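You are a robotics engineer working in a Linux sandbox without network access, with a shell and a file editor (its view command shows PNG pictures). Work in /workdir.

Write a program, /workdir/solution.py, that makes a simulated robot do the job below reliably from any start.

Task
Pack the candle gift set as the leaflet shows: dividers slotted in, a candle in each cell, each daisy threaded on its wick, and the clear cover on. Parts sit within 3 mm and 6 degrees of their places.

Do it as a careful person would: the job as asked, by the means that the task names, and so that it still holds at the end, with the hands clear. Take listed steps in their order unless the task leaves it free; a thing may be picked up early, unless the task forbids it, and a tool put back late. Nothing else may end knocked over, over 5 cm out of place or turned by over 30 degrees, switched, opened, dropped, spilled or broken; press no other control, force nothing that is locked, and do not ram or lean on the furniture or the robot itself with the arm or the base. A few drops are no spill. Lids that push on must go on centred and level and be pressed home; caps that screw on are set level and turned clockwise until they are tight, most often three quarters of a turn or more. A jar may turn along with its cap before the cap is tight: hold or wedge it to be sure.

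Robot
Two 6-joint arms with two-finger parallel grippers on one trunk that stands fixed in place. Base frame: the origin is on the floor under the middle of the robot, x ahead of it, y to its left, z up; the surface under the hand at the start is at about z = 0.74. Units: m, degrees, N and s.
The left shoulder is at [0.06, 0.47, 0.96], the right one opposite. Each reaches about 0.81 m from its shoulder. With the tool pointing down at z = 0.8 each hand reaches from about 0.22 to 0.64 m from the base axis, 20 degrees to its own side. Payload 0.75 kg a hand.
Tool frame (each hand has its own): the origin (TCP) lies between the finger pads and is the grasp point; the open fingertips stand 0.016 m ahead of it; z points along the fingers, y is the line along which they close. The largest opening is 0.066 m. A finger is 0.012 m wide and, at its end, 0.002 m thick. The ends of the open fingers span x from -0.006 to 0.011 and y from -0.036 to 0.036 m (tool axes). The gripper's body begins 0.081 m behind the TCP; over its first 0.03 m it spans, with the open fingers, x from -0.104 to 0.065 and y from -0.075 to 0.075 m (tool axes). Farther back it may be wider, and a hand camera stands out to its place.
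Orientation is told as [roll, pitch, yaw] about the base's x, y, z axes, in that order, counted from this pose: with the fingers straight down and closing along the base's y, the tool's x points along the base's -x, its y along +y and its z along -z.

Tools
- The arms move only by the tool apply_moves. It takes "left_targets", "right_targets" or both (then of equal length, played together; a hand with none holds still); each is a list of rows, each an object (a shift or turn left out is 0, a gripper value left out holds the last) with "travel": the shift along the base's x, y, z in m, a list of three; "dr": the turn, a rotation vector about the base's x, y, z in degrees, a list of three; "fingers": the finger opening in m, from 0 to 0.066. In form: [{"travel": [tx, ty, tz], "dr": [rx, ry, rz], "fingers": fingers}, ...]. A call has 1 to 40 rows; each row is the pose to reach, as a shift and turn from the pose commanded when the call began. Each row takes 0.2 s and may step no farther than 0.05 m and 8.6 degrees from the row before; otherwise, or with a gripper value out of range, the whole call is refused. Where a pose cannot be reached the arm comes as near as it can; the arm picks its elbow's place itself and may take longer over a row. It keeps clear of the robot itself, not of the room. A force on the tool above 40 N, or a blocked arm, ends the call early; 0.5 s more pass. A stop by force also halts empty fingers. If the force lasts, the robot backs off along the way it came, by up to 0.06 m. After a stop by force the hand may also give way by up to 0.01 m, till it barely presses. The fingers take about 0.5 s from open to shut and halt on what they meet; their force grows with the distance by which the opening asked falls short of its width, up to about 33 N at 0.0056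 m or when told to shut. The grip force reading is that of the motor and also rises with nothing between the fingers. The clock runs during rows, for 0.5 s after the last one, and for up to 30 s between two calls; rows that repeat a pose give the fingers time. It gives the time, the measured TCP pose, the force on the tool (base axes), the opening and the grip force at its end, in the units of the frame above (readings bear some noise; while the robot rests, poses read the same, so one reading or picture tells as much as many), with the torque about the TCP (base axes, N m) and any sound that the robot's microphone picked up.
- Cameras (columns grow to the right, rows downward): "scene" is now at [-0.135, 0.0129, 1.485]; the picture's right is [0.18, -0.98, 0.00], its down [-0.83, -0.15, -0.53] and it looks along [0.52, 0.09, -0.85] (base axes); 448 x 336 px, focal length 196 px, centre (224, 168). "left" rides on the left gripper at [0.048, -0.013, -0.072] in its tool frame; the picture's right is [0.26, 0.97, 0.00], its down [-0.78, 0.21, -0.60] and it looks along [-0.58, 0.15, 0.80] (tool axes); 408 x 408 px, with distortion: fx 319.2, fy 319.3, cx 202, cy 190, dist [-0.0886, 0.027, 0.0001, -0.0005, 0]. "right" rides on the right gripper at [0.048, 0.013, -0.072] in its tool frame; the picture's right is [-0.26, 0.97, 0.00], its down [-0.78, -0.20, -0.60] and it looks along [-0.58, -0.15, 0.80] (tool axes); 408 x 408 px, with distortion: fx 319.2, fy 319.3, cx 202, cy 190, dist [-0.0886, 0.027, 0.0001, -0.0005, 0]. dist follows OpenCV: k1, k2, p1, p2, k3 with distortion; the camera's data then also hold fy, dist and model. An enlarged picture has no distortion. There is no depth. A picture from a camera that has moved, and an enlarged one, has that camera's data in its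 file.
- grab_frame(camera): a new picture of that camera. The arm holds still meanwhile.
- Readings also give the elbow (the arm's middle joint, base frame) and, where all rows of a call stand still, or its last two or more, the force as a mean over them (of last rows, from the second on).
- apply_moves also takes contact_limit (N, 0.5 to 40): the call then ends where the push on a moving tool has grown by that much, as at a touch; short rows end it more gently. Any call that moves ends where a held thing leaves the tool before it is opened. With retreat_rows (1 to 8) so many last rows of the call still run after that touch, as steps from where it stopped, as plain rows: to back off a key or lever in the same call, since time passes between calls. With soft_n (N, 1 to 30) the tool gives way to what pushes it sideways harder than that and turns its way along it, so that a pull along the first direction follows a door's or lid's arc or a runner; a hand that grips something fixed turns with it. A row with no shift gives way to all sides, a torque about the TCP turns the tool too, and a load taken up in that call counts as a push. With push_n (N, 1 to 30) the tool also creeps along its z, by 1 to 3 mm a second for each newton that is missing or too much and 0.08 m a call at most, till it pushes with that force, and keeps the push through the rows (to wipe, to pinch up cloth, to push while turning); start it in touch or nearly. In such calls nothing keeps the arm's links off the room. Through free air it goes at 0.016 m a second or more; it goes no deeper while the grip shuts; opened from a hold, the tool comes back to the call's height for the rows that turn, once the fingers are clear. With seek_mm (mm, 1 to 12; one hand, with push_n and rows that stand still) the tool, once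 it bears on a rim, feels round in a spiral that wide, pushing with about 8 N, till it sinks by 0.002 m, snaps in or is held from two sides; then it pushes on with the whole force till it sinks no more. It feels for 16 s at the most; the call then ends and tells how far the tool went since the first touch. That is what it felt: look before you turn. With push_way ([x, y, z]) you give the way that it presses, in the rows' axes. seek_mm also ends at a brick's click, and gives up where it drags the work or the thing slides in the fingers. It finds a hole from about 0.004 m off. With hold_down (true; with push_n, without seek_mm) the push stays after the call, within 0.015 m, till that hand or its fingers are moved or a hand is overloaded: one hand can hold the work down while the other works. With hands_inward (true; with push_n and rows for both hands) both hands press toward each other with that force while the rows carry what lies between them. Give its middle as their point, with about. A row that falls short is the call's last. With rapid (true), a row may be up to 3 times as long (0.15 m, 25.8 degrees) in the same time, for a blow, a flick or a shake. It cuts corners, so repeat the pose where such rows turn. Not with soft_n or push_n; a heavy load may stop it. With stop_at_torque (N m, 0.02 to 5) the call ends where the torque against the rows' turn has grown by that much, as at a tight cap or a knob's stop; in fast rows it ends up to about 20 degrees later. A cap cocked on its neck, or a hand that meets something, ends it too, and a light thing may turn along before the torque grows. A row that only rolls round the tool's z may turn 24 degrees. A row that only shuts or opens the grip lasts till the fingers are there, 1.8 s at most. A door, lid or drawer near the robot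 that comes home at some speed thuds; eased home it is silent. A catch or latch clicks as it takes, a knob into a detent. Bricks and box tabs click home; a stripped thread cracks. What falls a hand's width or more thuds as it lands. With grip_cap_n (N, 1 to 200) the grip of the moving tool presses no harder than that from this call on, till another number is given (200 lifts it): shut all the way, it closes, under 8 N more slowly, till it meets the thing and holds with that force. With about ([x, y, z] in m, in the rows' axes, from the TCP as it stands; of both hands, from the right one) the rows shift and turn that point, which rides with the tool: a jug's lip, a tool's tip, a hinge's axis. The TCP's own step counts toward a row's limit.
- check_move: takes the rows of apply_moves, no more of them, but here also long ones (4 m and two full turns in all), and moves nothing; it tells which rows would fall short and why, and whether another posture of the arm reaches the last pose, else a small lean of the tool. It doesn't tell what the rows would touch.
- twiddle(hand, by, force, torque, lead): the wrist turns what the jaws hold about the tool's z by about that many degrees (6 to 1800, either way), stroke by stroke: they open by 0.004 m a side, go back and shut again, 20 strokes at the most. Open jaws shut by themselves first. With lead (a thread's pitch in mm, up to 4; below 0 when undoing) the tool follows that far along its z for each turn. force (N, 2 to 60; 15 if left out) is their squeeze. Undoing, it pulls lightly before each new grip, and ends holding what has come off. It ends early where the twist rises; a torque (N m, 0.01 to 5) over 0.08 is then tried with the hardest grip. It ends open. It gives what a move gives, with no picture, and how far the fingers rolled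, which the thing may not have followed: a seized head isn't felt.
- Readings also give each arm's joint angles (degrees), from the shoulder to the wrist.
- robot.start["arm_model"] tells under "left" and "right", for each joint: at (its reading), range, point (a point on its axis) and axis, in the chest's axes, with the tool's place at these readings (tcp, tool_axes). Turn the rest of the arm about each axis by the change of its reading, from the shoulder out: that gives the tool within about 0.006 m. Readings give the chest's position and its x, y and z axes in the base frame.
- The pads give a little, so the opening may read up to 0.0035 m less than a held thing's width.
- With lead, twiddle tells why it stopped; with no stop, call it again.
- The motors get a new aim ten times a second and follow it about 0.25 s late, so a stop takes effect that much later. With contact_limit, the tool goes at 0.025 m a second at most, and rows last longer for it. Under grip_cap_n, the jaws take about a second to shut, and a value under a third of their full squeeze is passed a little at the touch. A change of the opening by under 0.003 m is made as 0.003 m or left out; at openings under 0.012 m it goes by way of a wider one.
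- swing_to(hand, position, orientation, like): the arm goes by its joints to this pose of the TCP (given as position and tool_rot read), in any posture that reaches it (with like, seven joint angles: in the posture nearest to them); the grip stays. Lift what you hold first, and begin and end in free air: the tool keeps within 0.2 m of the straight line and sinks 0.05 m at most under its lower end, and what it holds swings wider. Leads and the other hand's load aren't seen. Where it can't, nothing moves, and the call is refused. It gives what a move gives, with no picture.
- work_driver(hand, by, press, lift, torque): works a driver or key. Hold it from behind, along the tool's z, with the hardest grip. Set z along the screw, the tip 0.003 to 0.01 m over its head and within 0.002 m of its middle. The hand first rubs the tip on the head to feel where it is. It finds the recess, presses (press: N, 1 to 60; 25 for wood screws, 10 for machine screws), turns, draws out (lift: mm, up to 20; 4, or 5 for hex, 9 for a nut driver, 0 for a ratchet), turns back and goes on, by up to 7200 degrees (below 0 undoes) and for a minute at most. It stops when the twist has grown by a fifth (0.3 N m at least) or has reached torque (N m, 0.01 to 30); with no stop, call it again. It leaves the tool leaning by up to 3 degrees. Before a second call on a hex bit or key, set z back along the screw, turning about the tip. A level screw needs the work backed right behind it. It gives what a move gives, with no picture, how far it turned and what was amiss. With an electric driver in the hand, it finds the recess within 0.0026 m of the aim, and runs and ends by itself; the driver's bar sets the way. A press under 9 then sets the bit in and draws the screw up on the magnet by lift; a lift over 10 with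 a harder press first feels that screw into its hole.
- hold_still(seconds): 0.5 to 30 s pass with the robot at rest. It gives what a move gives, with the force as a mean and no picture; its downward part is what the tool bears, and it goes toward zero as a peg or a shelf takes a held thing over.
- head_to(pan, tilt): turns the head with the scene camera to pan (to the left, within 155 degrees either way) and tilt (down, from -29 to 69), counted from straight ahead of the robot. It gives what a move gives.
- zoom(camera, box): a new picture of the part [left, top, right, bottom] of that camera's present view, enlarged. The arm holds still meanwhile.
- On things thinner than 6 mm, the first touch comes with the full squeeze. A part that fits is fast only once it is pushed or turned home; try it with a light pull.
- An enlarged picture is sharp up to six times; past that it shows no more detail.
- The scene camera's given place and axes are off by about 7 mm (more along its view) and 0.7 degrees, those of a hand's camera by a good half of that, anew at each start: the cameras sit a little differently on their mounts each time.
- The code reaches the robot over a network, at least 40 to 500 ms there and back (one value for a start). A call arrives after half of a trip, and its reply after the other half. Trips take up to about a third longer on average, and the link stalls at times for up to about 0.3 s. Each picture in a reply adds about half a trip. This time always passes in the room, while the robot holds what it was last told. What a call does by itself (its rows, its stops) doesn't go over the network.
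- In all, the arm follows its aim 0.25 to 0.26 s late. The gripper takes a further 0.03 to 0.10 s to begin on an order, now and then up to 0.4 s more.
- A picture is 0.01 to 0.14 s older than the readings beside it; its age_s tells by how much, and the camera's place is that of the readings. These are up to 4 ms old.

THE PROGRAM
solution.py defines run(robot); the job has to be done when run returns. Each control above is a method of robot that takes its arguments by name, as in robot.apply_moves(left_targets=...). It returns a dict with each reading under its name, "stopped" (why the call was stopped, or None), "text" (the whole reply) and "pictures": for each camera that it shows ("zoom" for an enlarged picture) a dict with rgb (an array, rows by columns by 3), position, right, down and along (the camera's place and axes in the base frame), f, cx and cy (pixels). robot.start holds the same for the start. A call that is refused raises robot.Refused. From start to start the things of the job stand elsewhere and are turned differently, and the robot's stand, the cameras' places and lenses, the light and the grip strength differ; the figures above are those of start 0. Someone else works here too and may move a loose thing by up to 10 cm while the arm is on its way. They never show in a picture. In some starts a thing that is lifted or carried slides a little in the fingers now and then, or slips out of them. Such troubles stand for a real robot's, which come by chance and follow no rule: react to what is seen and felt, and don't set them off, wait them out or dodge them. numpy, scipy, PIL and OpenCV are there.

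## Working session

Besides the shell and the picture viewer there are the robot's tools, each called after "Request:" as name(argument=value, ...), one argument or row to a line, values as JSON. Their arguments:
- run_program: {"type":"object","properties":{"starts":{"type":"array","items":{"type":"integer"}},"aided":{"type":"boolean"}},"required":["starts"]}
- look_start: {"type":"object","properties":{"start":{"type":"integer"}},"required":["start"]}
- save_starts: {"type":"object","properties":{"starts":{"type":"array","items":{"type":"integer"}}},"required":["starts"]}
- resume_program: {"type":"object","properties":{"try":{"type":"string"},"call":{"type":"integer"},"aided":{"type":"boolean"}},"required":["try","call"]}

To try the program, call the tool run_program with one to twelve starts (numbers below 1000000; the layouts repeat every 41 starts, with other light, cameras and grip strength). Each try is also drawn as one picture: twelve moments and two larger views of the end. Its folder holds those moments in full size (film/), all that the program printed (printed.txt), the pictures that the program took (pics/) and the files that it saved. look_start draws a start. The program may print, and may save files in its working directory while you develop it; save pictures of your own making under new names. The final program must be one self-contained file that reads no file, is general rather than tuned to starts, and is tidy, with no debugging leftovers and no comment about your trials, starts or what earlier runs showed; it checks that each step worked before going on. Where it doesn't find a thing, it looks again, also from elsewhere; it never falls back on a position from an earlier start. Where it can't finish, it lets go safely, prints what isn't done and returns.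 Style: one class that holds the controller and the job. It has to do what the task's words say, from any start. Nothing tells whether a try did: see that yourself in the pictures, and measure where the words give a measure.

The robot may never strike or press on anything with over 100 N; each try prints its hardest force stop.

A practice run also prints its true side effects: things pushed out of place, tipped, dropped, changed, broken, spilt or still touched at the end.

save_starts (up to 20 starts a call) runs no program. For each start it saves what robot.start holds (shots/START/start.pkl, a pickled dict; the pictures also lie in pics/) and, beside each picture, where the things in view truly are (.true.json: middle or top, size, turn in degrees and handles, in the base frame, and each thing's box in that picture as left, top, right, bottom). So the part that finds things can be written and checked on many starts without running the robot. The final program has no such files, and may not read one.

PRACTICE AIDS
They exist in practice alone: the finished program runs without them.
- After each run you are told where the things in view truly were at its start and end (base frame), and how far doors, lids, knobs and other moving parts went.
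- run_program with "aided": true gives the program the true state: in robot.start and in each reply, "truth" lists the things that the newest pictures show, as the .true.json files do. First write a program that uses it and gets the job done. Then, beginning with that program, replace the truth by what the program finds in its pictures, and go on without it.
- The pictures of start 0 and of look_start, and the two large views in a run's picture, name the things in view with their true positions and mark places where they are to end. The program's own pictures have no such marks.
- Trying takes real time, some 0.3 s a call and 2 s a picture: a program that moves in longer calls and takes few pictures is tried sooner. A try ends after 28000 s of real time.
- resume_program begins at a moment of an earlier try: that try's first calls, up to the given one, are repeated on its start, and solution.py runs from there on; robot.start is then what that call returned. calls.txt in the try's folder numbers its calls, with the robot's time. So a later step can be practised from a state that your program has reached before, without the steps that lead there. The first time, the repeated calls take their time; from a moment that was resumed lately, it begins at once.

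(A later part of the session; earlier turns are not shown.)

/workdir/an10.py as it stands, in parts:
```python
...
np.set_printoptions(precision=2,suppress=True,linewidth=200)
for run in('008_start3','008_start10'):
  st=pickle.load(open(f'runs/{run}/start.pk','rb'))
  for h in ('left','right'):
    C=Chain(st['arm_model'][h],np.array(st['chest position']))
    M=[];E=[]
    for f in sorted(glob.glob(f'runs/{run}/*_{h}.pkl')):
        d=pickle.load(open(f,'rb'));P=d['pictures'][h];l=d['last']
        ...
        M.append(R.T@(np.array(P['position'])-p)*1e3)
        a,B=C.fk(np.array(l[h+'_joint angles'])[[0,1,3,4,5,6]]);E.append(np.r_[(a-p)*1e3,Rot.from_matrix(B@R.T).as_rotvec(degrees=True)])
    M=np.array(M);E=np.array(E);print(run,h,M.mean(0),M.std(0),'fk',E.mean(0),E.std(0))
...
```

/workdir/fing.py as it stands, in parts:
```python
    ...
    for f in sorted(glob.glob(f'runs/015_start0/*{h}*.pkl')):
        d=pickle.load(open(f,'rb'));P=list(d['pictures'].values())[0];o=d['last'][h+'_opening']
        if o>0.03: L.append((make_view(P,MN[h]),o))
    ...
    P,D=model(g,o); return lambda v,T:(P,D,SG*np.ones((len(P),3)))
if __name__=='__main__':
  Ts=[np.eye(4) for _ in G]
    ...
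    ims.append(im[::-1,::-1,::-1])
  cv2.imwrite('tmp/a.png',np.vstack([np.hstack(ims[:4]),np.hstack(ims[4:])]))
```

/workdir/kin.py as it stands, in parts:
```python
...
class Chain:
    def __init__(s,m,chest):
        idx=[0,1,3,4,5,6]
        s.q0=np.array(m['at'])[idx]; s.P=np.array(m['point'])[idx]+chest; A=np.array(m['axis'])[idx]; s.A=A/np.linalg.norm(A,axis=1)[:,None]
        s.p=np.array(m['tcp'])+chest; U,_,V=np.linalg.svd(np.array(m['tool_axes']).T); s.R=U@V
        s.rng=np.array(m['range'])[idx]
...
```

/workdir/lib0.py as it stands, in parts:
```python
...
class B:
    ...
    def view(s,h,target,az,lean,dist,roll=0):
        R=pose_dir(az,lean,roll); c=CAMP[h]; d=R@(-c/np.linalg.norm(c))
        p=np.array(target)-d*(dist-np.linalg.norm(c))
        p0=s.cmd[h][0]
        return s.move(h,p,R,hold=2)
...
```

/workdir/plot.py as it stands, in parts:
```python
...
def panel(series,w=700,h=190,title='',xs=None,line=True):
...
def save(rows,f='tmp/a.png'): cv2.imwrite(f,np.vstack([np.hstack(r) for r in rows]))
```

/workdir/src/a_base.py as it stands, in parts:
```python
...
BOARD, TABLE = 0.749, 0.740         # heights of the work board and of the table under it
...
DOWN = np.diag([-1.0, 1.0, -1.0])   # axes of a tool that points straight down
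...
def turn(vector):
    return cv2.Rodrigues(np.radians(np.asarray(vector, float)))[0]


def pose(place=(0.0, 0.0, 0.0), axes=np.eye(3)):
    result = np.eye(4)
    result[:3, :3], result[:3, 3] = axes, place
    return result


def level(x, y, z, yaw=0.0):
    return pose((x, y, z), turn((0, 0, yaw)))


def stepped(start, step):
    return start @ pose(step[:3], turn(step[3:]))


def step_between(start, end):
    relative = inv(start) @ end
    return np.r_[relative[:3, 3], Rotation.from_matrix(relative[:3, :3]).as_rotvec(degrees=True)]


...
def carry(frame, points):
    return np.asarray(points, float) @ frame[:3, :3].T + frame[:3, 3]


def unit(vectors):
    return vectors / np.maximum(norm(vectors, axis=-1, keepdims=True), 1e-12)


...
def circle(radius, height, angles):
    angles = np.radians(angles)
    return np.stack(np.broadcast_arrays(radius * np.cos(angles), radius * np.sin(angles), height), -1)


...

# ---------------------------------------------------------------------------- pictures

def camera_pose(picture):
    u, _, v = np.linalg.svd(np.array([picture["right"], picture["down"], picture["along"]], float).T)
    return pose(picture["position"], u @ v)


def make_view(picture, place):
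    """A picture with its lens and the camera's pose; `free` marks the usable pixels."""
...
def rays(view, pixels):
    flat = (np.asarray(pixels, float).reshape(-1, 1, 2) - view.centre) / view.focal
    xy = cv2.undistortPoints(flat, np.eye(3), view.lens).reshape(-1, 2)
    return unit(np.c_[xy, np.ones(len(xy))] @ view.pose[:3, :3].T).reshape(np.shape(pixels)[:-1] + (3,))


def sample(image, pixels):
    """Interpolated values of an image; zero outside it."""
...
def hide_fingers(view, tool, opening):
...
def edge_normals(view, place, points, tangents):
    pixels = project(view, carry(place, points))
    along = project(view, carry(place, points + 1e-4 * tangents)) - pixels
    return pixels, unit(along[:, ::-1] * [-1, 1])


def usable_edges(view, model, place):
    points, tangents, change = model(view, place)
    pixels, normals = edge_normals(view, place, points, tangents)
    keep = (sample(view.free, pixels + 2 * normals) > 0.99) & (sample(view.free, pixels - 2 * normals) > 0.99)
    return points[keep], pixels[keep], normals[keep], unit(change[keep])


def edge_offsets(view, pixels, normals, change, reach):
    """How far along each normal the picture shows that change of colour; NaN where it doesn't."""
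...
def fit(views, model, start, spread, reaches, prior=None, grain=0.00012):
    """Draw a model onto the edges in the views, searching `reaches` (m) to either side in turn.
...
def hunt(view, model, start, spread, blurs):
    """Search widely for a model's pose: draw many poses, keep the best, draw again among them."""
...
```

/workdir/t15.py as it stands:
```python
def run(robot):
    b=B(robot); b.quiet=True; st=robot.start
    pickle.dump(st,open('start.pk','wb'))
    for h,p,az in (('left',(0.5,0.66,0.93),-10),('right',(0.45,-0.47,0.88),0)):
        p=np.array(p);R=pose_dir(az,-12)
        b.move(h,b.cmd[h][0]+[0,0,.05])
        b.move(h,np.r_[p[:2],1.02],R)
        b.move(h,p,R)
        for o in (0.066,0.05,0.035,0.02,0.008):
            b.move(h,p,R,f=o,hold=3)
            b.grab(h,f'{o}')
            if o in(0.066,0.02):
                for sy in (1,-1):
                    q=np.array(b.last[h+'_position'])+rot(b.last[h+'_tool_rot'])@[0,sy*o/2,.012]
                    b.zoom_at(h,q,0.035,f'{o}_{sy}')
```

```bash
cd /workdir/src && cat > b_models.py <<'EOF'


# ---------------------------------------------------------------------------- the things

SHADES = {  # typical colour of a side and of a top
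    "tray": ((150, 80, 110), (215, 150, 185)), "board": ((100, 70, 45), (125, 115, 150)),
    "table": ((100, 100, 100), (190, 192, 195)), "wood": ((105, 80, 50), (160, 130, 90)),
    "card": ((140, 130, 120), (205, 205, 200)), "ribbon": ((170, 40, 85), (215, 55, 110)),
    "unknown": ((135, 120, 150), (135, 120, 150)), "screen": ((1, 1, 1), (1, 1, 1)),
}
FLOOR, WALL, PITCH = 0.005, 0.027, 0.062    # the tray's floor and wall heights, and its cell size
CARD = 0.034                                # height of a divider


def box(middle, size, low, high, stuff):
    middle, half = np.array(middle, float), np.array(size) / 2
    return np.r_[middle - half, low], np.r_[middle + half, high], stuff


def tray_boxes():
    boxes = [box((0, 0), (0.141, 0.265), 0, FLOOR, "tray")]
    for side in (1, -1):
        boxes += [box((side * 0.06325, 0), (0.0025, 0.253), FLOOR, WALL, "tray"),
                  box((0, side * 0.12525), (0.129, 0.0025), FLOOR, WALL, "tray")]
        for rib in (0.0033, -0.0033):
            boxes.append(box((rib, side * 0.122), (0.003, 0.004), FLOOR, 0.024, "tray"))
            boxes += [box((side * 0.06, k * PITCH + rib), (0.004, 0.003), FLOOR, 0.024, "tray") for k in (-1, 0, 1)]
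    return boxes


def divider_boxes(long):
    """A divider that runs along y: a full strip, and a strip that the notches cut."""
    length, notches = (0.246, (-PITCH, 0, PITCH)) if long else (0.122, (0,))
    ends = [-length / 2] + [n + side * 0.0018 for n in notches for side in (-1, 1)] + [length / 2]
    full, cut = (0, CARD / 2) if long else (CARD / 2, 0)
    return [box((0, 0), (0.003, length), full, full + CARD / 2, "card")] + [
        box((0, (a + b) / 2), (0.003, b - a), cut, cut + CARD / 2, "card") for a, b in zip(ends[::2], ends[1::2])]


def moved_boxes(boxes, frame):
    corners = [carry(frame, [low, high]) for low, high, _ in boxes]
    return [(c.min(0), c.max(0), b[2]) for c, b in zip(corners, boxes)]


STANDS = [level(-0.107, 0, 0)] + [level(-0.148, y, 0) for y in (-0.155, 0, 0.155)]   # on the board
SLOTS = [level(0, 0, FLOOR)] + [level(0, k * PITCH, FLOOR, 90) for k in (-1, 0, 1)]  # in the tray
GROUND = [box((0, 0), (2, 2), -0.02, 0, "board")]


def stand_boxes():
    return [box(stand[:2, 3] + (side * 0.0048, end * (0.04 if k else 0.09)), (0.006, 0.012), 0, 0.012, "wood")
            for k, stand in enumerate(STANDS) for side in (1, -1) for end in (1, -1)]


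def board_boxes(standing):
    """The work board and the dividers that stand on it, seen from the tray's usual place."""
    return [box((-0.06, 0), (0.318, 0.798), TABLE - BOARD, 0, "board")] + stand_boxes() + [
        part for k in standing for part in moved_boxes(divider_boxes(k == 0), STANDS[k])]


def cast(eye, ways, low, high):
    """Distance to the first box that each ray meets, that box, and whether it meets its top."""
    scale = (1 / np.where(np.abs(ways) < 1e-9, 1e-9, ways)).T[..., None]
    a, b = scale * (low - eye).T[:, None], scale * (high - eye).T[:, None]
    entries = np.minimum(a, b)
    enter = entries.max(0)
    distance = np.where((enter < np.maximum(a, b).min(0)) & (enter > 0), enter, 9.0)
    first = np.arange(len(ways)), distance.argmin(1)
    return distance[first], first[1], entries[2][first] == enter[first]


def box_model(boxes, scenery=(), spacing=0.004):
    """Model of a thing made of boxes. Scenery stands behind it or hides it, and isn't fitted."""
    points, tangents = [], []
    for low, high, stuff in boxes:
        for axis, corner in product(range(3), product((0, 1), repeat=2)):
            length = high[axis] - low[axis]
            if length > 0.008:
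                count = int(length / (spacing * (3 if stuff == "board" else 1))) + 1
                part = np.tile(np.insert(np.array(corner, float), axis, 0), (count, 1))
                part[:, axis] = np.linspace(0.003 / length, 1 - 0.003 / length, count)
                points.append(low + part * (high - low))
                tangents.append(np.tile(np.eye(3)[axis], (count, 1)))
    points, tangents = np.vstack(points), np.vstack(tangents)
    every = list(boxes) + list(scenery) + [box((0, 0), (4, 4), -0.3, -0.2, "unknown")]
    low, high = (np.array([b[k] for b in every]) for k in (0, 1))
    shades = np.log(np.array([SHADES[b[2]] for b in every]) + 8.0)
    screens = np.array([b[2] == "screen" for b in every])

    def model(view, place):
        pixels, normals = edge_normals(view, place, points, tangents)
        near = np.flatnonzero(sample(view.free, pixels) > 0.99)
        if not len(near):
            return points[near], tangents[near], points[near]
        eye = carry(inv(place), view.pose[:3, 3])
        (d1, box1, top1), (d2, box2, top2) = (
            cast(eye, rays(view, pixels[near] + side * normals[near]) @ place[:3, :3], low, high) for side in (0.2, -0.2))
        change = shades[box1, top1.astype(int)] - shades[box2, top2.astype(int)]
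        shown = np.abs(np.minimum(d1, d2) - norm(points[near] - eye, axis=1)) < 0.002
        shown &= (norm(change, axis=1) > 0.1) & ~screens[box1] & ~screens[box2]
        return points[near[shown]], tangents[near[shown]], change[shown]

    return model


def joined(*members):
    """One model out of several, each given with its pose in the whole."""
    def model(view, place):
        parts = [(part(view, place @ frame), frame) for part, frame in members]
        return (np.vstack([carry(frame, edges[0]) for edges, frame in parts]),
                np.vstack([edges[1] @ frame[:3, :3].T for edges, frame in parts]),
                np.vstack([edges[2] for edges, _ in parts]))
    return model


def finger_model(opening):
    """The outline of the two fingers as the hand's own camera sees it, in the tool frame."""
    outline = 1e-3 * np.array([(-17.03, 3.85, -24), (-2.73, -0.1, 16), (6.97, -0.03, 16),
                               (6.97, 2.32, 16), (13.19, 14.8, -14)]) + (0, opening / 2, 0)
    points, tangents = [], []
    for side, (k, count) in product((1, -1), ((0, 24), (1, 7), (3, 20))):
        a, b = outline[k:k + 2] * (1, side, 1)
        points.append(np.linspace(a, b, count + 2)[1:-1])
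        tangents.append(np.tile(side * unit(b - a), (count, 1)))
    points, tangents = np.vstack(points), np.vstack(tangents)
    return lambda view, place: (points, tangents, -np.ones_like(points))


# ---------------------------------------------------------------------------- the arms

JOINTS = [0, 1, 3, 4, 5, 6]     # the third of the seven joints is fixed
# How far an arm may differ from its readings: joint zeros, foot, camera mount.
DOUBT = np.array([0.5, 0.7, 1.0, 2.5, 2.5, 2.5, 0.01, 0.01, 0.006, 0.1, 0.1, 0.1, 0.0025, 0.0025, 0.004, 0.35, 0.35, 0.35])


def read_pose(reply, hand):
    axes = Rotation.from_euler("xyz", reply[hand + "_tool_rot"], degrees=True).as_matrix() @ DOWN
    return pose(reply[hand + "_position"], axes)


def make_arm(start, hand):
    model, chest = start["arm_model"][hand], np.array(start["chest position"])
    u, _, v = np.linalg.svd(np.array(model["tool_axes"]).T)
    points = np.array(model["point"])[JOINTS] + chest
    return Bag(hand=hand, points=points, axes=unit(np.array(model["axis"])[JOINTS]), shoulder=points[1],
               zero=np.array(model["at"])[JOINTS], home=pose(model["tcp"] + chest, u @ v),
               limits=np.array(model["range"])[JOINTS], errors=np.zeros(18), spread=np.diag(DOUBT), sightings=[],
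               mount=inv(read_pose(start, hand)) @ camera_pose(start["pictures"][hand]))


def forward(arm, joints):
    """The tool's pose as it would be read, and its shift and turn per degree of each joint."""
    frame, axes, points = np.eye(4), np.empty((6, 3)), np.empty((6, 3))
    for k in range(6):
        axes[k], points[k] = frame[:3, :3] @ arm.axes[k], carry(frame, arm.points[k])
        spin = turn(arm.axes[k] * (joints[k] - arm.zero[k]))
        frame = frame @ pose(arm.points[k] - spin @ arm.points[k], spin)
    frame = frame @ arm.home
    return frame, np.vstack([np.radians(np.cross(axes, frame[:3, 3] - points)).T, axes.T])


def inverse(arm, goal, joints):
    for _ in range(40):
        frame, slopes = forward(arm, joints)
        miss = step_between(frame, goal).reshape(2, 3) @ frame[:3, :3].T
        change = np.linalg.lstsq(slopes, miss.ravel(), rcond=None)[0]
        joints = joints + change * min(1, 15 / max(np.abs(change).max(), 1e-9))
        if np.abs(change).max() < 1e-3:
            return joints
    return None


def foot_of(arm, errors):
    shoulder = pose(arm.shoulder)
    return stepped(shoulder, errors[6:12]) @ inv(shoulder)


def true_tool(arm, joints, errors=None):
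    errors = arm.errors if errors is None else errors
    return foot_of(arm, errors) @ forward(arm, joints + errors[:6])[0]


def true_camera(arm, joints, errors=None):
    errors = arm.errors if errors is None else errors
    return true_tool(arm, joints, errors) @ stepped(arm.mount, errors[12:])


def as_seen(arm, joints, thing, errors):
    """A fixed thing's pose in the camera's frame; without joints, that of the hand's own tool."""
    if joints is None:
        return inv(stepped(arm.mount, errors[12:]))
    return inv(true_camera(arm, joints, errors)) @ thing


def seen_slopes(arm, joints, thing):
    here = as_seen(arm, joints, thing, arm.errors)
    return np.stack([step_between(here, as_seen(arm, joints, thing, arm.errors + probe)) / probe.sum()
                     for probe in np.diag(DOUBT * 1e-3)], 1)


def calibrate(arm):
    """Find the arm's errors that best explain its sightings of things at known places."""
    slack = np.diag(np.square([0.00015] * 3 + [0.04] * 3))
    for _ in range(3):
        normal, pull = np.diag(DOUBT ** -2), arm.errors / DOUBT ** 2
        for sighting in arm.sightings:
            slopes = seen_slopes(arm, sighting.joints, sighting.thing)
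            miss = step_between(sighting.seen, as_seen(arm, sighting.joints, sighting.thing, arm.errors))
            weight = sighting.sharpness @ inv(np.eye(6) + slack @ sighting.sharpness)
            sighting.strain = miss @ weight @ miss
            if sighting.settled:
                weight = weight / (1 + sighting.strain / 40)
            normal, pull = normal + slopes.T @ weight @ slopes, pull + slopes.T @ weight @ miss
        arm.errors = arm.errors - np.linalg.solve(normal, pull)
    for sighting in arm.sightings:
        sighting.settled = True
    arm.spread = np.linalg.cholesky(inv(normal))
EOF
cd /workdir && cat > cal1.py <<'EOF'
import sys,glob,pickle,time
exec(open('src/a_base.py').read()+open('src/b_models.py').read())
np.set_printoptions(precision=2,suppress=True,linewidth=200)
def draw(v,model,T,sc=1):
    p,px,n,ch=usable_edges(v,model,T);off=edge_offsets(v,px,n,ch,2);im=cv2.resize(v.rgb,None,fx=sc,fy=sc,interpolation=cv2.INTER_CUBIC)
    im=(im*(0.6+0.4*cv2.resize(v.free,None,fx=sc,fy=sc)[...,None])).astype(np.uint8)
    for a,o in zip(px,off):
        a=(a+.5)*sc-.5;cv2.circle(im,(int(a[0]*16),int(a[1]*16)),12,(0,255,0) if abs(o)<.7 else (255,0,0),-1,cv2.LINE_AA,4)
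    return np.ascontiguousarray((im[::-1,::-1] if v.pose[2,1]>0 else im)[...,::-1])
if __name__=='__main__':
  model=box_model(tray_boxes()+board_boxes(range(4)),[box((0,0),(2,2),-.03,-.009,'table')])
  ims=[]
  for run,y in(('008_start3',.13),('008_start10',.08)):
    st=pickle.load(open(f'runs/{run}/start.pk','rb'));F=level(.513,y,BOARD)
    for h in('left','right'):
        arm=make_arm(st,h);t0=time.time()
        v=make_view(st['pictures'][h],arm.mount);fm=finger_model(st[h+'_opening'])
        sp=np.array([.003]*3+[.4]*3);T=hunt(v,fm,np.eye(4),sp,(.003,.0015,.0007));r=fit([v],fm,T,sp,(.0015,.0007,.0005),prior=np.eye(4),grain=0)
        arm.sightings.append(Bag(joints=None,thing=None,seen=inv(v.pose)@r.pose,sharpness=r.sharpness,settled=False));calibrate(arm)
        print(run,h,'fingers',r.share,arm.errors[12:]*[1e3,1e3,1e3,1,1,1],time.time()-t0)
        for f in sorted(glob.glob(f'runs/{run}/*_{h}.pkl')):
            t0=time.time();d=pickle.load(open(f,'rb'));P=d['pictures'][h]
            q=inverse(arm,camera_pose(P)@inv(arm.mount),np.array(d['last'][h+'_joint angles'])[JOINTS])
            v=make_view(P,true_camera(arm,q));hide_fingers(v,true_tool(arm,q),.066)
            S=seen_slopes(arm,q,F)@arm.spread;S=np.linalg.cholesky(S@S.T+np.diag(np.square([.0005]*3+[.15]*3)))
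            big=norm(S[:3]);T=hunt(v,model,F,S,(.008,.004,.002,.001,.0007)) if big>.002 else F
            r=fit([v],model,T,S,(.003,.0015,.001),prior=F)
            s=step_between(F,r.pose)*[1e3,1e3,1e3,1,1,1]
            arm.sightings.append(Bag(joints=q,thing=F,seen=inv(v.pose)@r.pose,sharpness=r.sharpness,settled=False));calibrate(arm)
            print(f[-12:],'%.1f'%(big*1e3),s,'%.2f'%r.share,r.count,'%.1f'%arm.sightings[-1].strain,'%.2fs'%(time.time()-t0))
            if len(arm.sightings)<4: ims.append(draw(v,model,r.pose))
        print(arm.errors*np.r_[[1]*6,[1e3]*3,[1]*3,[1e3]*3,[1]*3],np.array([s.strain for s in arm.sightings]).round())
        pickle.dump(arm,open(f'tmp/arm_{run}_{h}.pk','wb'))
  cv2.imwrite('tmp/a.png',np.vstack([np.hstack(ims[:4]),np.hstack(ims[4:8])]))
EOF
time python3 cal1.py
```

```text
008_start3 left fingers 1.0 [ 1.98  0.87 -2.37 -0.02 -0.02 -0.36] 0.14644718170166016
000_left.pkl 28.6 [ 1.7  -8.62  1.82 -1.97 -1.06  0.08] 0.76 459 0.0 0.58s
001_left.pkl 2.3 [0.85 2.19 0.25 0.14 0.   0.1 ] 0.80 563 2.7 0.56s
002_left.pkl 0.9 [ 0.2  -0.04  0.87  0.07 -0.2   0.11] 0.78 538 6.8 0.18s
003_left.pkl 1.0 [ 0.75  0.03 -0.23 -0.09 -0.22  0.09] 0.75 414 11.9 0.18s
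004_left.pkl 1.0 [-0.42 -1.21  0.16 -0.12  0.26  0.05] 0.81 481 5.9 0.22s
005_left.pkl 0.9 [-0.05  0.46  0.35  0.1  -0.02  0.  ] 0.77 461 5.8 0.24s
006_left.pkl 0.9 [ 0.08 -0.04  0.75  0.08  0.18 -0.01] 0.78 578 15.4 0.27s
007_left.pkl 0.9 [ 0.04  0.18 -0.81  0.1  -0.02  0.07] 0.84 591 13.3 0.25s
008_left.pkl 0.9 [0.07 0.1  1.11 0.07 0.12 0.02] 0.79 785 22.0 0.33s
009_left.pkl 0.9 [-0.32  0.16 -0.52  0.06 -0.31 -0.03] 0.85 398 19.5 0.27s
010_left.pkl 0.9 [ 0.34 -0.17 -0.37 -0.03 -0.09 -0.08] 0.78 535 10.8 0.31s
011_left.pkl 0.9 [-0.22  0.09 -0.63  0.03  0.15  0.05] 0.84 652 8.0 0.34s
012_left.pkl 0.9 [ 0.    0.07  0.34 -0.13  0.09 -0.07] 0.75 487 9.5 0.33s
013_left.pkl 0.9 [-0.19 -0.48  0.21 -0.02 -0.05 -0.02] 0.79 466 7.2 0.36s
014_left.pkl 0.9 [0.02 0.23 0.91 0.17 0.16 0.07] 0.76 647 20.8 0.40s
015_left.pkl 0.9 [ 0.57  0.41  0.01 -0.03 -0.05  0.03] 0.75 443 9.7 0.38s
016_left.pkl 0.9 [ 0.25 -0.2   0.02  0.08  0.12  0.07] 0.74 573 12.1 0.41s
017_left.pkl 0.9 [ 0.29 -0.14  0.23  0.12 -0.04 -0.01] 0.75 559 9.7 0.42s
018_left.pkl 0.9 [-0.04  0.1   0.29  0.14  0.03  0.05] 0.79 752 9.1 0.46s
019_left.pkl 0.9 [-0.05  0.1  -0.54 -0.05 -0.23 -0.03] 0.81 408 12.9 0.42s
020_left.pkl 0.9 [-0.3   0.11 -0.01 -0.04  0.08  0.06] 0.76 604 7.1 0.46s
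021_left.pkl 0.9 [0.13 0.39 0.41 0.17 0.13 0.18] 0.80 650 31.0 0.51s
022_left.pkl 0.9 [-0.26 -0.19 -0.14 -0.02  0.21 -0.01] 0.78 600 15.9 0.49s
023_left.pkl 0.9 [-0.16  0.25 -0.46 -0.06 -0.15 -0.04] 0.75 577 16.3 0.50s
024_left.pkl 0.9 [-0.04  0.25  0.41 -0.   -0.11  0.04] 0.72 371 11.2 0.46s
025_left.pkl 0.9 [0.02 0.67 0.57 0.1  0.14 0.03] 0.72 492 30.5 0.55s
[ 0.36 -0.42 -0.17 -1.23  2.11  0.72  5.62 -1.17 -0.7   0.2   0.4  -0.01  2.69  0.59 -3.11  0.03 -0.25 -0.39] [35. 15. 15.  7. 53. 27.  9.  5. 27. 22. 27. 25.  6.  9. 14. 19. 11. 10.  9.  8. 14.  6. 29. 17. 20. 10. 30.]
008_start3 right fingers 0.99 [-2.89  2.32 -0.48 -0.23 -0.05  0.44] 0.10451984405517578
26_right.pkl 33.4 [10.56 -5.49 -2.48 -1.23 -1.66 -1.58] 0.82 624 0.0 0.58s
27_right.pkl 1.2 [-0.5  -0.85  0.32  0.17  0.15  0.1 ] 0.77 574 5.5 0.18s
28_right.pkl 1.3 [ 0.07  1.    0.62  0.04  0.03 -0.11] 0.81 841 3.5 0.23s
29_right.pkl 0.9 [ 0.11 -0.53  0.57 -0.06  0.15 -0.11] 0.71 463 13.5 0.22s
30_right.pkl 0.9 [-0.14 -0.18  0.54 -0.01  0.03 -0.04] 0.75 449 6.2 0.21s
31_right.pkl 0.9 [-0.25 -0.06 -0.01 -0.01  0.04 -0.04] 0.80 605 1.8 0.26s
32_right.pkl 0.9 [-0.59  0.68  0.3   0.05 -0.1  -0.03] 0.79 592 11.9 0.25s
33_right.pkl 0.9 [-0.38  0.09  0.15  0.03  0.03  0.06] 0.79 615 4.3 0.29s
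[-0.49 -0.31 -0.17  1.78  0.2  -2.08 -1.15 -2.33 -0.58  0.03  0.13 -0.02 -3.    2.23 -0.7  -0.12 -0.01  0.44] [ 7. 29. 14.  7. 12.  6.  1. 14.  4.]
008_start10 left fingers 1.0 [-1.75 -1.72 -8.34  0.19  0.34 -0.  ] 0.12135624885559082
000_left.pkl 28.9 [ 0.7   5.95 -4.39  1.91  0.68 -0.71] 0.81 526 0.0 0.56s
001_left.pkl 2.3 [-2.15  2.29 -0.09 -0.04  0.32 -0.01] 0.79 546 6.9 0.58s
002_left.pkl 1.0 [-0.93 -0.79  0.44  0.13  0.04 -0.03] 0.75 510 8.3 0.17s
003_left.pkl 1.1 [ 0.43  0.73 -0.04 -0.05 -0.11  0.04] 0.68 399 7.0 0.18s
004_left.pkl 1.0 [-1.22 -1.14 -0.1   0.03  0.14 -0.02] 0.80 423 3.6 0.20s
005_left.pkl 0.9 [-0.    0.44  0.47  0.03  0.    0.01] 0.74 455 5.6 0.22s
006_left.pkl 0.9 [ 0.21 -0.61  0.75  0.2   0.15  0.04] 0.81 591 23.8 0.26s
007_left.pkl 0.9 [ 0.08 -0.25  0.01  0.03  0.08  0.04] 0.82 659 5.0 0.28s
008_left.pkl 0.9 [-0.25  0.08  0.67  0.12  0.11  0.03] 0.76 703 15.1 0.31s
009_left.pkl 0.9 [-0.01  0.03 -0.7   0.02 -0.55 -0.06] 0.79 414 47.4 0.26s
010_left.pkl 0.9 [ 0.15 -0.05 -0.35 -0.14 -0.1  -0.09] 0.77 562 10.9 0.31s
011_left.pkl 0.9 [-0.41  0.18  0.12  0.07 -0.02  0.08] 0.77 544 6.5 0.32s
012_left.pkl 1.0 [ 0.15 -0.19  0.87  0.2   0.12  0.13] 0.72 633 22.6 0.35s
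013_left.pkl 0.9 [ 0.58  0.42 -0.35 -0.03 -0.04  0.1 ] 0.77 525 8.6 0.36s
014_left.pkl 0.9 [-0.09 -0.25 -0.34  0.15  0.09  0.09] 0.71 514 15.5 0.42s
015_left.pkl 0.9 [ 0.22 -0.06  0.35  0.07  0.04 -0.02] 0.76 575 7.8 0.40s
016_left.pkl 0.9 [ 0.18 -0.31  0.2   0.09  0.04  0.03] 0.75 700 6.8 0.42s
017_left.pkl 0.9 [ 0.35 -0.22 -0.22  0.09 -0.2   0.01] 0.75 426 16.0 0.39s
018_left.pkl 0.9 [-0.31  0.23 -0.03 -0.04  0.07  0.02] 0.76 564 5.6 0.47s
019_left.pkl 0.9 [0.07 0.32 0.38 0.16 0.15 0.16] 0.82 687 25.2 0.47s
020_left.pkl 0.9 [-0.03 -0.24 -0.2  -0.01 -0.   -0.01] 0.79 655 2.4 0.50s
021_left.pkl 0.9 [ 0.05  0.21 -0.01 -0.07 -0.06 -0.  ] 0.71 362 4.1 0.44s
022_left.pkl 0.9 [0.48 0.45 0.27 0.08 0.06 0.02] 0.76 585 18.6 0.51s
023_left.pkl 0.9 [-0.19  0.06 -0.08 -0.06  0.04  0.01] 0.70 499 3.3 0.50s
024_left.pkl 0.9 [-0.43 -0.4  -0.41 -0.08 -0.24 -0.11] 0.81 422 28.1 0.50s
025_left.pkl 0.9 [ 0.06 -0.15  0.09 -0.04  0.12 -0.02] 0.75 690 5.4 0.57s
[-0.33 -0.28  0.12  1.02 -1.93  0.04 -6.12  0.91  0.29  0.14  0.04  0.01 -1.04 -2.86 -9.61  0.25  0.28  0.04] [147.  14.  12.  11.  28.  23.  12.   9.   4.  17.  69.  24.   9.  35.  10.   9.   5.   6.  20.   4.  26.   3.   5.  20.   3.  33.   5.]
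008_start10 right fingers 0.9901960784313726 [ 3.88  6.31 -3.8   0.01 -0.03 -0.2 ] 0.12185001373291016
26_right.pkl 29.2 [ 1.32  6.98  1.79 -1.66 -2.67  3.63] 0.72 387 0.0 0.63s
27_right.pkl 1.3 [ 0.26  0.35 -0.41 -0.01 -0.17 -0.04] 0.81 534 2.4 0.15s
28_right.pkl 0.9 [ 0.72 -0.57  0.2  -0.09 -0.12 -0.04] 0.75 387 5.0 0.15s
29_right.pkl 1.0 [ 0.67 -1.06 -0.12 -0.12  0.06 -0.03] 0.89 562 6.6 0.18s
30_right.pkl 0.9 [ 0.42  0.14  0.37 -0.06  0.01 -0.02] 0.72 374 3.8 0.19s
31_right.pkl 0.9 [ 0.17 -0.12 -0.18 -0.    0.01  0.03] 0.81 426 2.1 0.22s
32_right.pkl 0.9 [ 0.36  0.26 -0.33 -0.1  -0.2  -0.11] 0.81 393 9.6 0.21s
33_right.pkl 1.0 [ 0.31  0.24  1.1  -0.1   0.08 -0.06] 0.77 467 9.2 0.25s
[-0.87 -0.1  -0.24  2.78  0.33  2.12 -1.62 -2.37 -0.51 -0.09 -0.02 -0.03  3.45  6.45 -4.24  0.29  0.01 -0.23] [25.  3. 14.  5.  6.  2.  3. 13.  9.]
real	0m25.455s
user	0m23.603s
sys	0m1.080s
```

View /workdir/tmp/a.png

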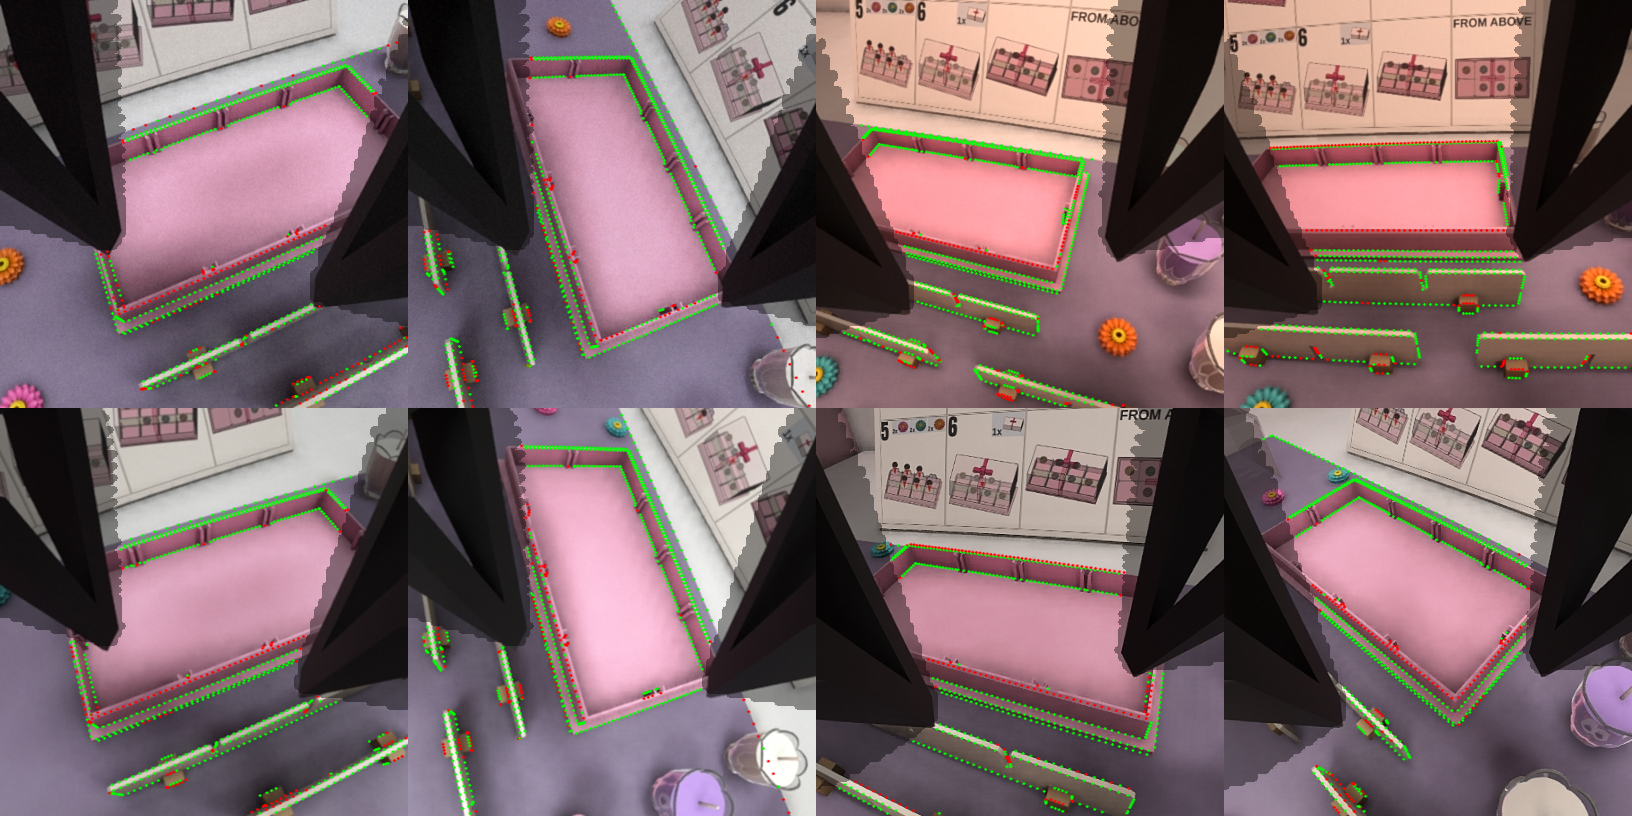

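```bash
cd /workdir && cat > t16.py <<'EOF'
import pickle
def rpy(T): return list(Rotation.from_matrix(T[:3,:3]@DOWN).as_euler('xyz',degrees=True))
def run(robot):
    st=robot.start;A={h:make_arm(st,h) for h in('left','right')};rng=np.random.default_rng(int(st['left_position'][0]*1e4));out=[]
    for h,a in A.items():
        T=pose((.42,.47 if h=='left' else -.47,.98),DOWN);r=robot.swing_to(hand=h,position=list(T[:3,3]),orientation=rpy(T));a.cmd=T;a.q=inverse(a,T,np.array(r[h+'_joint angles'])[JOINTS])
    def play(paths):
        kw={}
        for h,qs in paths.items():
            a=A[h];rows=[]
            for q in qs:
                T=forward(a,q)[0];rows.append(dict(travel=list(T[:3,3]-a.cmd[:3,3]),dr=list(Rotation.from_matrix(T[:3,:3]@a.cmd[:3,:3].T).as_rotvec(degrees=True))))
            a.cmd=T;a.q=q;kw[h+'_targets']=rows
        return robot.apply_moves(**kw)
    for k in range(22):
        G={}
        for h,a in A.items():
            s=1 if h=='left' else -1
            while 1:
                az=rng.uniform(-25,0)*s;r=rng.uniform(.3,.62);z=rng.uniform(.93,1.0)
                p=a.shoulder+turn((0,0,az))@[r,0,0];p[2]=z
                R=turn((0,0,az))@turn((rng.uniform(-15,15),-rng.uniform(-8,35),0))@DOWN@turn((0,0,rng.uniform(-60,60)))
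                if norm(p-.2*R[:,2]-a.shoulder)<.575 and p[0]<.58:
                    q=inverse(a,pose(p,R),a.q)
                    if q is not None:break
            G[h]=q
        n=int(max(np.abs(G[h]-A[h].q).max() for h in A)/2.5)+2;n=min(n,40)
        play({h:np.linspace(A[h].q,G[h],n+1)[1:] for h in A})
        sg={h:rng.choice([-1,1],6) for h in A}
        for d in (1,-1):
            r=play({h:[G[h]+d*sg[h]*np.array([1.2,2.8,2.2,1.5,1.5,1.5])*f for f in (.3,1,1,1,.6,.25,0)] for h in A})
            for h,a in A.items(): out.append((h,G[h],-d*sg[h],inverse(a,read_pose(r,h),G[h]),r['stopped']))
    pickle.dump((st,out),open('out.pk','wb'))
EOF
cat src/a_base.py src/b_models.py t16.py > solution.py
```

```text
(no output)
```

Request:
run_program(
  starts=[1,6],
)

```text
start 1: the program ran to its end; ended at 220 s after 68 calls; force stops 0; side effects: none; picture: runs/016_start1/film.png
truly, at the start (base frame, m): long divider middle [0.406, 0.18, 0.766], turned -90.0 degrees; short divider middle [0.365, 0.335, 0.766], turned -90.0 degrees; short divider middle [0.365, 0.18, 0.766], turned -90.0 degrees; short divider middle [0.365, 0.025, 0.766], turned -90.0 degrees; ivory tulip candle middle [0.483, -0.175, 0.783], turned -10.0 degrees; orange wax daisy middle [0.306, 0.426, 0.753], turned -7.0 degrees; ivory tulip candle middle [0.571, -0.061, 0.783], turned -25.0 degrees; teal wax daisy middle [0.313, 0.307, 0.753], turned -25.0 degrees; ivory tulip candle middle [0.567, -0.162, 0.783], turned 14.0 degrees; lilac tulip candle middle [0.326, -0.053, 0.783], turned 169.0 degrees; lilac tulip candle middle [0.399, -0.211, 0.783], turned 149.0 degrees; ivory tulip candle middle [0.41, -0.012, 0.783], turned 118.0 degrees; pink wax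 daisy middle [0.558, 0.381, 0.753], turned 57.0 degrees; ivory tulip candle middle [0.343, -0.114, 0.783], turned 2.0 degrees; teal wax daisy middle [0.295, 0.088, 0.753], turned -113.0 degrees; ivory tulip candle middle [0.498, -0.037, 0.783], turned 90.0 degrees
truly, at the end (base frame, m): long divider middle [0.406, 0.18, 0.766], turned -90.0 degrees; short divider middle [0.365, 0.335, 0.766], turned -90.0 degrees; short divider middle [0.365, 0.18, 0.766], turned -90.0 degrees; short divider middle [0.365, 0.025, 0.766], turned -90.0 degrees; ivory tulip candle middle [0.483, -0.175, 0.783], turned -10.0 degrees; orange wax daisy middle [0.306, 0.426, 0.753], turned -7.0 degrees; ivory tulip candle middle [0.571, -0.061, 0.783], turned -25.0 degrees; teal wax daisy middle [0.313, 0.307, 0.753], turned -25.0 degrees; ivory tulip candle middle [0.567, -0.162, 0.783], turned 14.0 degrees; lilac tulip candle middle [0.326, -0.053, 0.783], turned 169.0 degrees; lilac tulip candle middle [0.399, -0.211, 0.783], turned 149.0 degrees; ivory tulip candle middle [0.41, -0.012, 0.783], turned 118.0 degrees; pink wax daisy middle [0.558, 0.381, 0.753], turned 57.0 degrees; ivory tulip candle middle [0.343, -0.114, 0.783], turned 2.0 degrees; teal wax daisy middle [0.295, 0.088, 0.753], turned -113.0 degrees; ivory tulip candle middle [0.498, -0.037, 0.783], turned 90.0 degrees

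start 6: the program ran to its end; ended at 212 s after 68 calls; force stops 0; side effects: none; picture: runs/016_start6/film.png
truly, at the start (base frame, m): long divider middle [0.406, 0.18, 0.766], turned -90.0 degrees; short divider middle [0.365, 0.335, 0.766], turned -90.0 degrees; short divider middle [0.365, 0.18, 0.766], turned -90.0 degrees; short divider middle [0.365, 0.025, 0.766], turned -90.0 degrees; ivory tulip candle middle [0.567, -0.036, 0.783], turned 87.0 degrees; orange wax daisy middle [0.288, 0.327, 0.751], turned 93.0 degrees; ivory tulip candle middle [0.503, -0.096, 0.783], turned -165.0 degrees; teal wax daisy middle [0.411, 0.389, 0.753], turned 176.0 degrees; ivory tulip candle middle [0.638, -0.249, 0.759], turned -148.0 degrees; pink wax daisy middle [0.331, -0.041, 0.753], turned -25.0 degrees; lilac tulip candle middle [0.404, -0.195, 0.783], turned -2.0 degrees; lilac tulip candle middle [0.406, -0.111, 0.783], turned -51.0 degrees; ivory tulip candle middle [0.605, -0.109, 0.783], turned 147.0 degrees; pink wax daisy middle [0.305, 0.192, 0.753], turned -54.0 degrees; ivory tulip candle middle [0.41, -0.033, 0.783], turned -68.0 degrees; teal wax daisy middle [0.337, -0.124, 0.753], turned 131.0 degrees
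truly, at the end (base frame, m): long divider middle [0.406, 0.18, 0.766], turned -90.0 degrees; short divider middle [0.365, 0.335, 0.766], turned -90.0 degrees; short divider middle [0.365, 0.18, 0.766], turned -90.0 degrees; short divider middle [0.365, 0.025, 0.766], turned -90.0 degrees; ivory tulip candle middle [0.567, -0.036, 0.783], turned 87.0 degrees; orange wax daisy middle [0.288, 0.327, 0.751], turned 93.0 degrees; ivory tulip candle middle [0.503, -0.096, 0.783], turned -165.0 degrees; teal wax daisy middle [0.411, 0.389, 0.753], turned 176.0 degrees; ivory tulip candle middle [0.638, -0.249, 0.759], turned -148.0 degrees; pink wax daisy middle [0.331, -0.041, 0.753], turned -25.0 degrees; lilac tulip candle middle [0.404, -0.195, 0.783], turned -2.0 degrees; lilac tulip candle middle [0.406, -0.111, 0.783], turned -51.0 degrees; ivory tulip candle middle [0.605, -0.109, 0.783], turned 147.0 degrees; pink wax daisy middle [0.305, 0.192, 0.753], turned -54.0 degrees; ivory tulip candle middle [0.41, -0.033, 0.783], turned -68.0 degrees; teal wax daisy middle [0.337, -0.124, 0.753], turned 131.0 degrees
```

```bash
cd /workdir && cat > an11.py <<'EOF'
import pickle,plot
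exec(open('src/a_base.py').read()+open('src/b_models.py').read())
np.set_printoptions(precision=3,suppress=True,linewidth=200)
def feats(a,q):
    T,J=forward(a,q);Jw=J[:3]+np.radians(np.cross(J[3:].T,-.2*T[:3,2])).T
    el=np.sin(np.radians(q[1]))*.3+.06*np.cos(np.radians(q[1]))
    return np.degrees(J[2]),np.degrees(Jw[2]),el   # lever (dz per rad) of tcp and wrist
D=[]
for s in(1,6):
    st,out=pickle.load(open(f'runs/016_start{s}/out.pk','rb'))
    for hi,h in enumerate(('left','right')):
        a=make_arm(st,h);o=[x for x in out if x[0]==h]
        for x,y in zip(o[::2],o[1::2]):
            l1,l2=x[1]-x[3],y[1]-y[3];D.append(((s==6)*2+hi,(l1+l2)/2,(l1-l2)/2*x[2],*feats(a,x[1]),x[1]))
g=np.array([d[0] for d in D]);C=np.array([d[1] for d in D]);B=np.array([d[2] for d in D]);Lt=np.array([d[3] for d in D]);Lw=np.array([d[4] for d in D]);El=np.array([d[5] for d in D]);Q=np.array([d[6] for d in D])
rows=[]
for j in range(6):
    X=np.c_[Lt[:,j],Lw[:,j],El] if j==1 else np.c_[Lt[:,j],Lw[:,j]] if j==2 else Lt[:,j:j+1]
    X=np.c_[X,np.ones(len(X))];c=np.linalg.lstsq(X,C[:,j],rcond=None)[0];p=X@c
    print(j,'centre',c,'res',(C[:,j]-p).std(),[round((C[:,j]-p)[g==k].mean(),2) for k in range(4)],'band',[(round(B[g==k,j].mean(),2),round(B[g==k,j].std(),2)) for k in range(4)],np.polyfit(abs(p),B[:,j],1))
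    x=p if j in(1,2) else Q[:,j] if j in (0,5) else Lt[:,j]
    rows.append([plot.panel([C[g==k,j] for k in range(4)],xs=[x[g==k] for k in range(4)],line=False,title=f'centre q{j}',w=600,h=170),plot.panel([B[g==k,j] for k in range(4)],xs=[x[g==k] for k in range(4)],line=False,title=f'band q{j}',w=600,h=170)])
plot.save(rows)
EOF
python3 an11.py
```

```text
0 centre [ 0.   -0.01] res 0.07592371205117762 [np.float64(0.02), np.float64(-0.03), np.float64(0.01), np.float64(-0.01)] band [(np.float64(0.14), np.float64(0.04)), (np.float64(0.2), np.float64(0.06)), (np.float64(0.13), np.float64(0.08)), (np.float64(0.15), np.float64(0.06))] [7.338 0.076]
1 centre [0.246 3.694 1.65  0.502] res 0.09352810820980144 [np.float64(0.02), np.float64(0.01), np.float64(-0.03), np.float64(-0.01)] band [(np.float64(0.67), np.float64(0.09)), (np.float64(0.62), np.float64(0.13)), (np.float64(0.68), np.float64(0.15)), (np.float64(0.66), np.float64(0.14))] [0.546 0.221]
2 centre [0.964 2.121 0.434] res 0.13453212247169166 [np.float64(0.01), np.float64(-0.02), np.float64(0.02), np.float64(-0.0)] band [(np.float64(0.33), np.float64(0.09)), (np.float64(0.53), np.float64(0.14)), (np.float64(0.36), np.float64(0.14)), (np.float64(0.51), np.float64(0.11))] [0.224 0.326]
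3 centre [2.584 0.041] res 0.11554714223010322 [np.float64(-0.01), np.float64(-0.0), np.float64(0.0), np.float64(0.02)] band [(np.float64(0.11), np.float64(0.09)), (np.float64(0.14), np.float64(0.11)), (np.float64(0.17), np.float64(0.14)), (np.float64(0.17), np.float64(0.11))] [0.252 0.126]
4 centre [ 0.89  -0.003] res 0.13602196344718742 [np.float64(-0.02), np.float64(-0.0), np.float64(-0.0), np.float64(0.02)] band [(np.float64(0.17), np.float64(0.14)), (np.float64(0.19), np.float64(0.14)), (np.float64(0.17), np.float64(0.13)), (np.float64(0.17), np.float64(0.12))] [0.836 0.139]
5 centre [2183.129    0.   ] res 0.15316836920984656 [np.float64(0.03), np.float64(-0.06), np.float64(0.06), np.float64(-0.04)] band [(np.float64(0.11), np.float64(0.11)), (np.float64(0.13), np.float64(0.12)), (np.float64(0.11), np.float64(0.15)), (np.float64(0.1), np.float64(0.12))] [-0.248  0.126]/workdir/an11.py:20: RankWarning: Polyfit may be poorly conditioned
  print(j,'centre',c,'res',(C[:,j]-p).std(),[round((C[:,j]-p)[g==k].mean(),2) for k in range(4)],'band',[(round(B[g==k,j].mean(),2),round(B[g==k,j].std(),2)) for k in range(4)],np.polyfit(abs(p),B[:,j],1))
```

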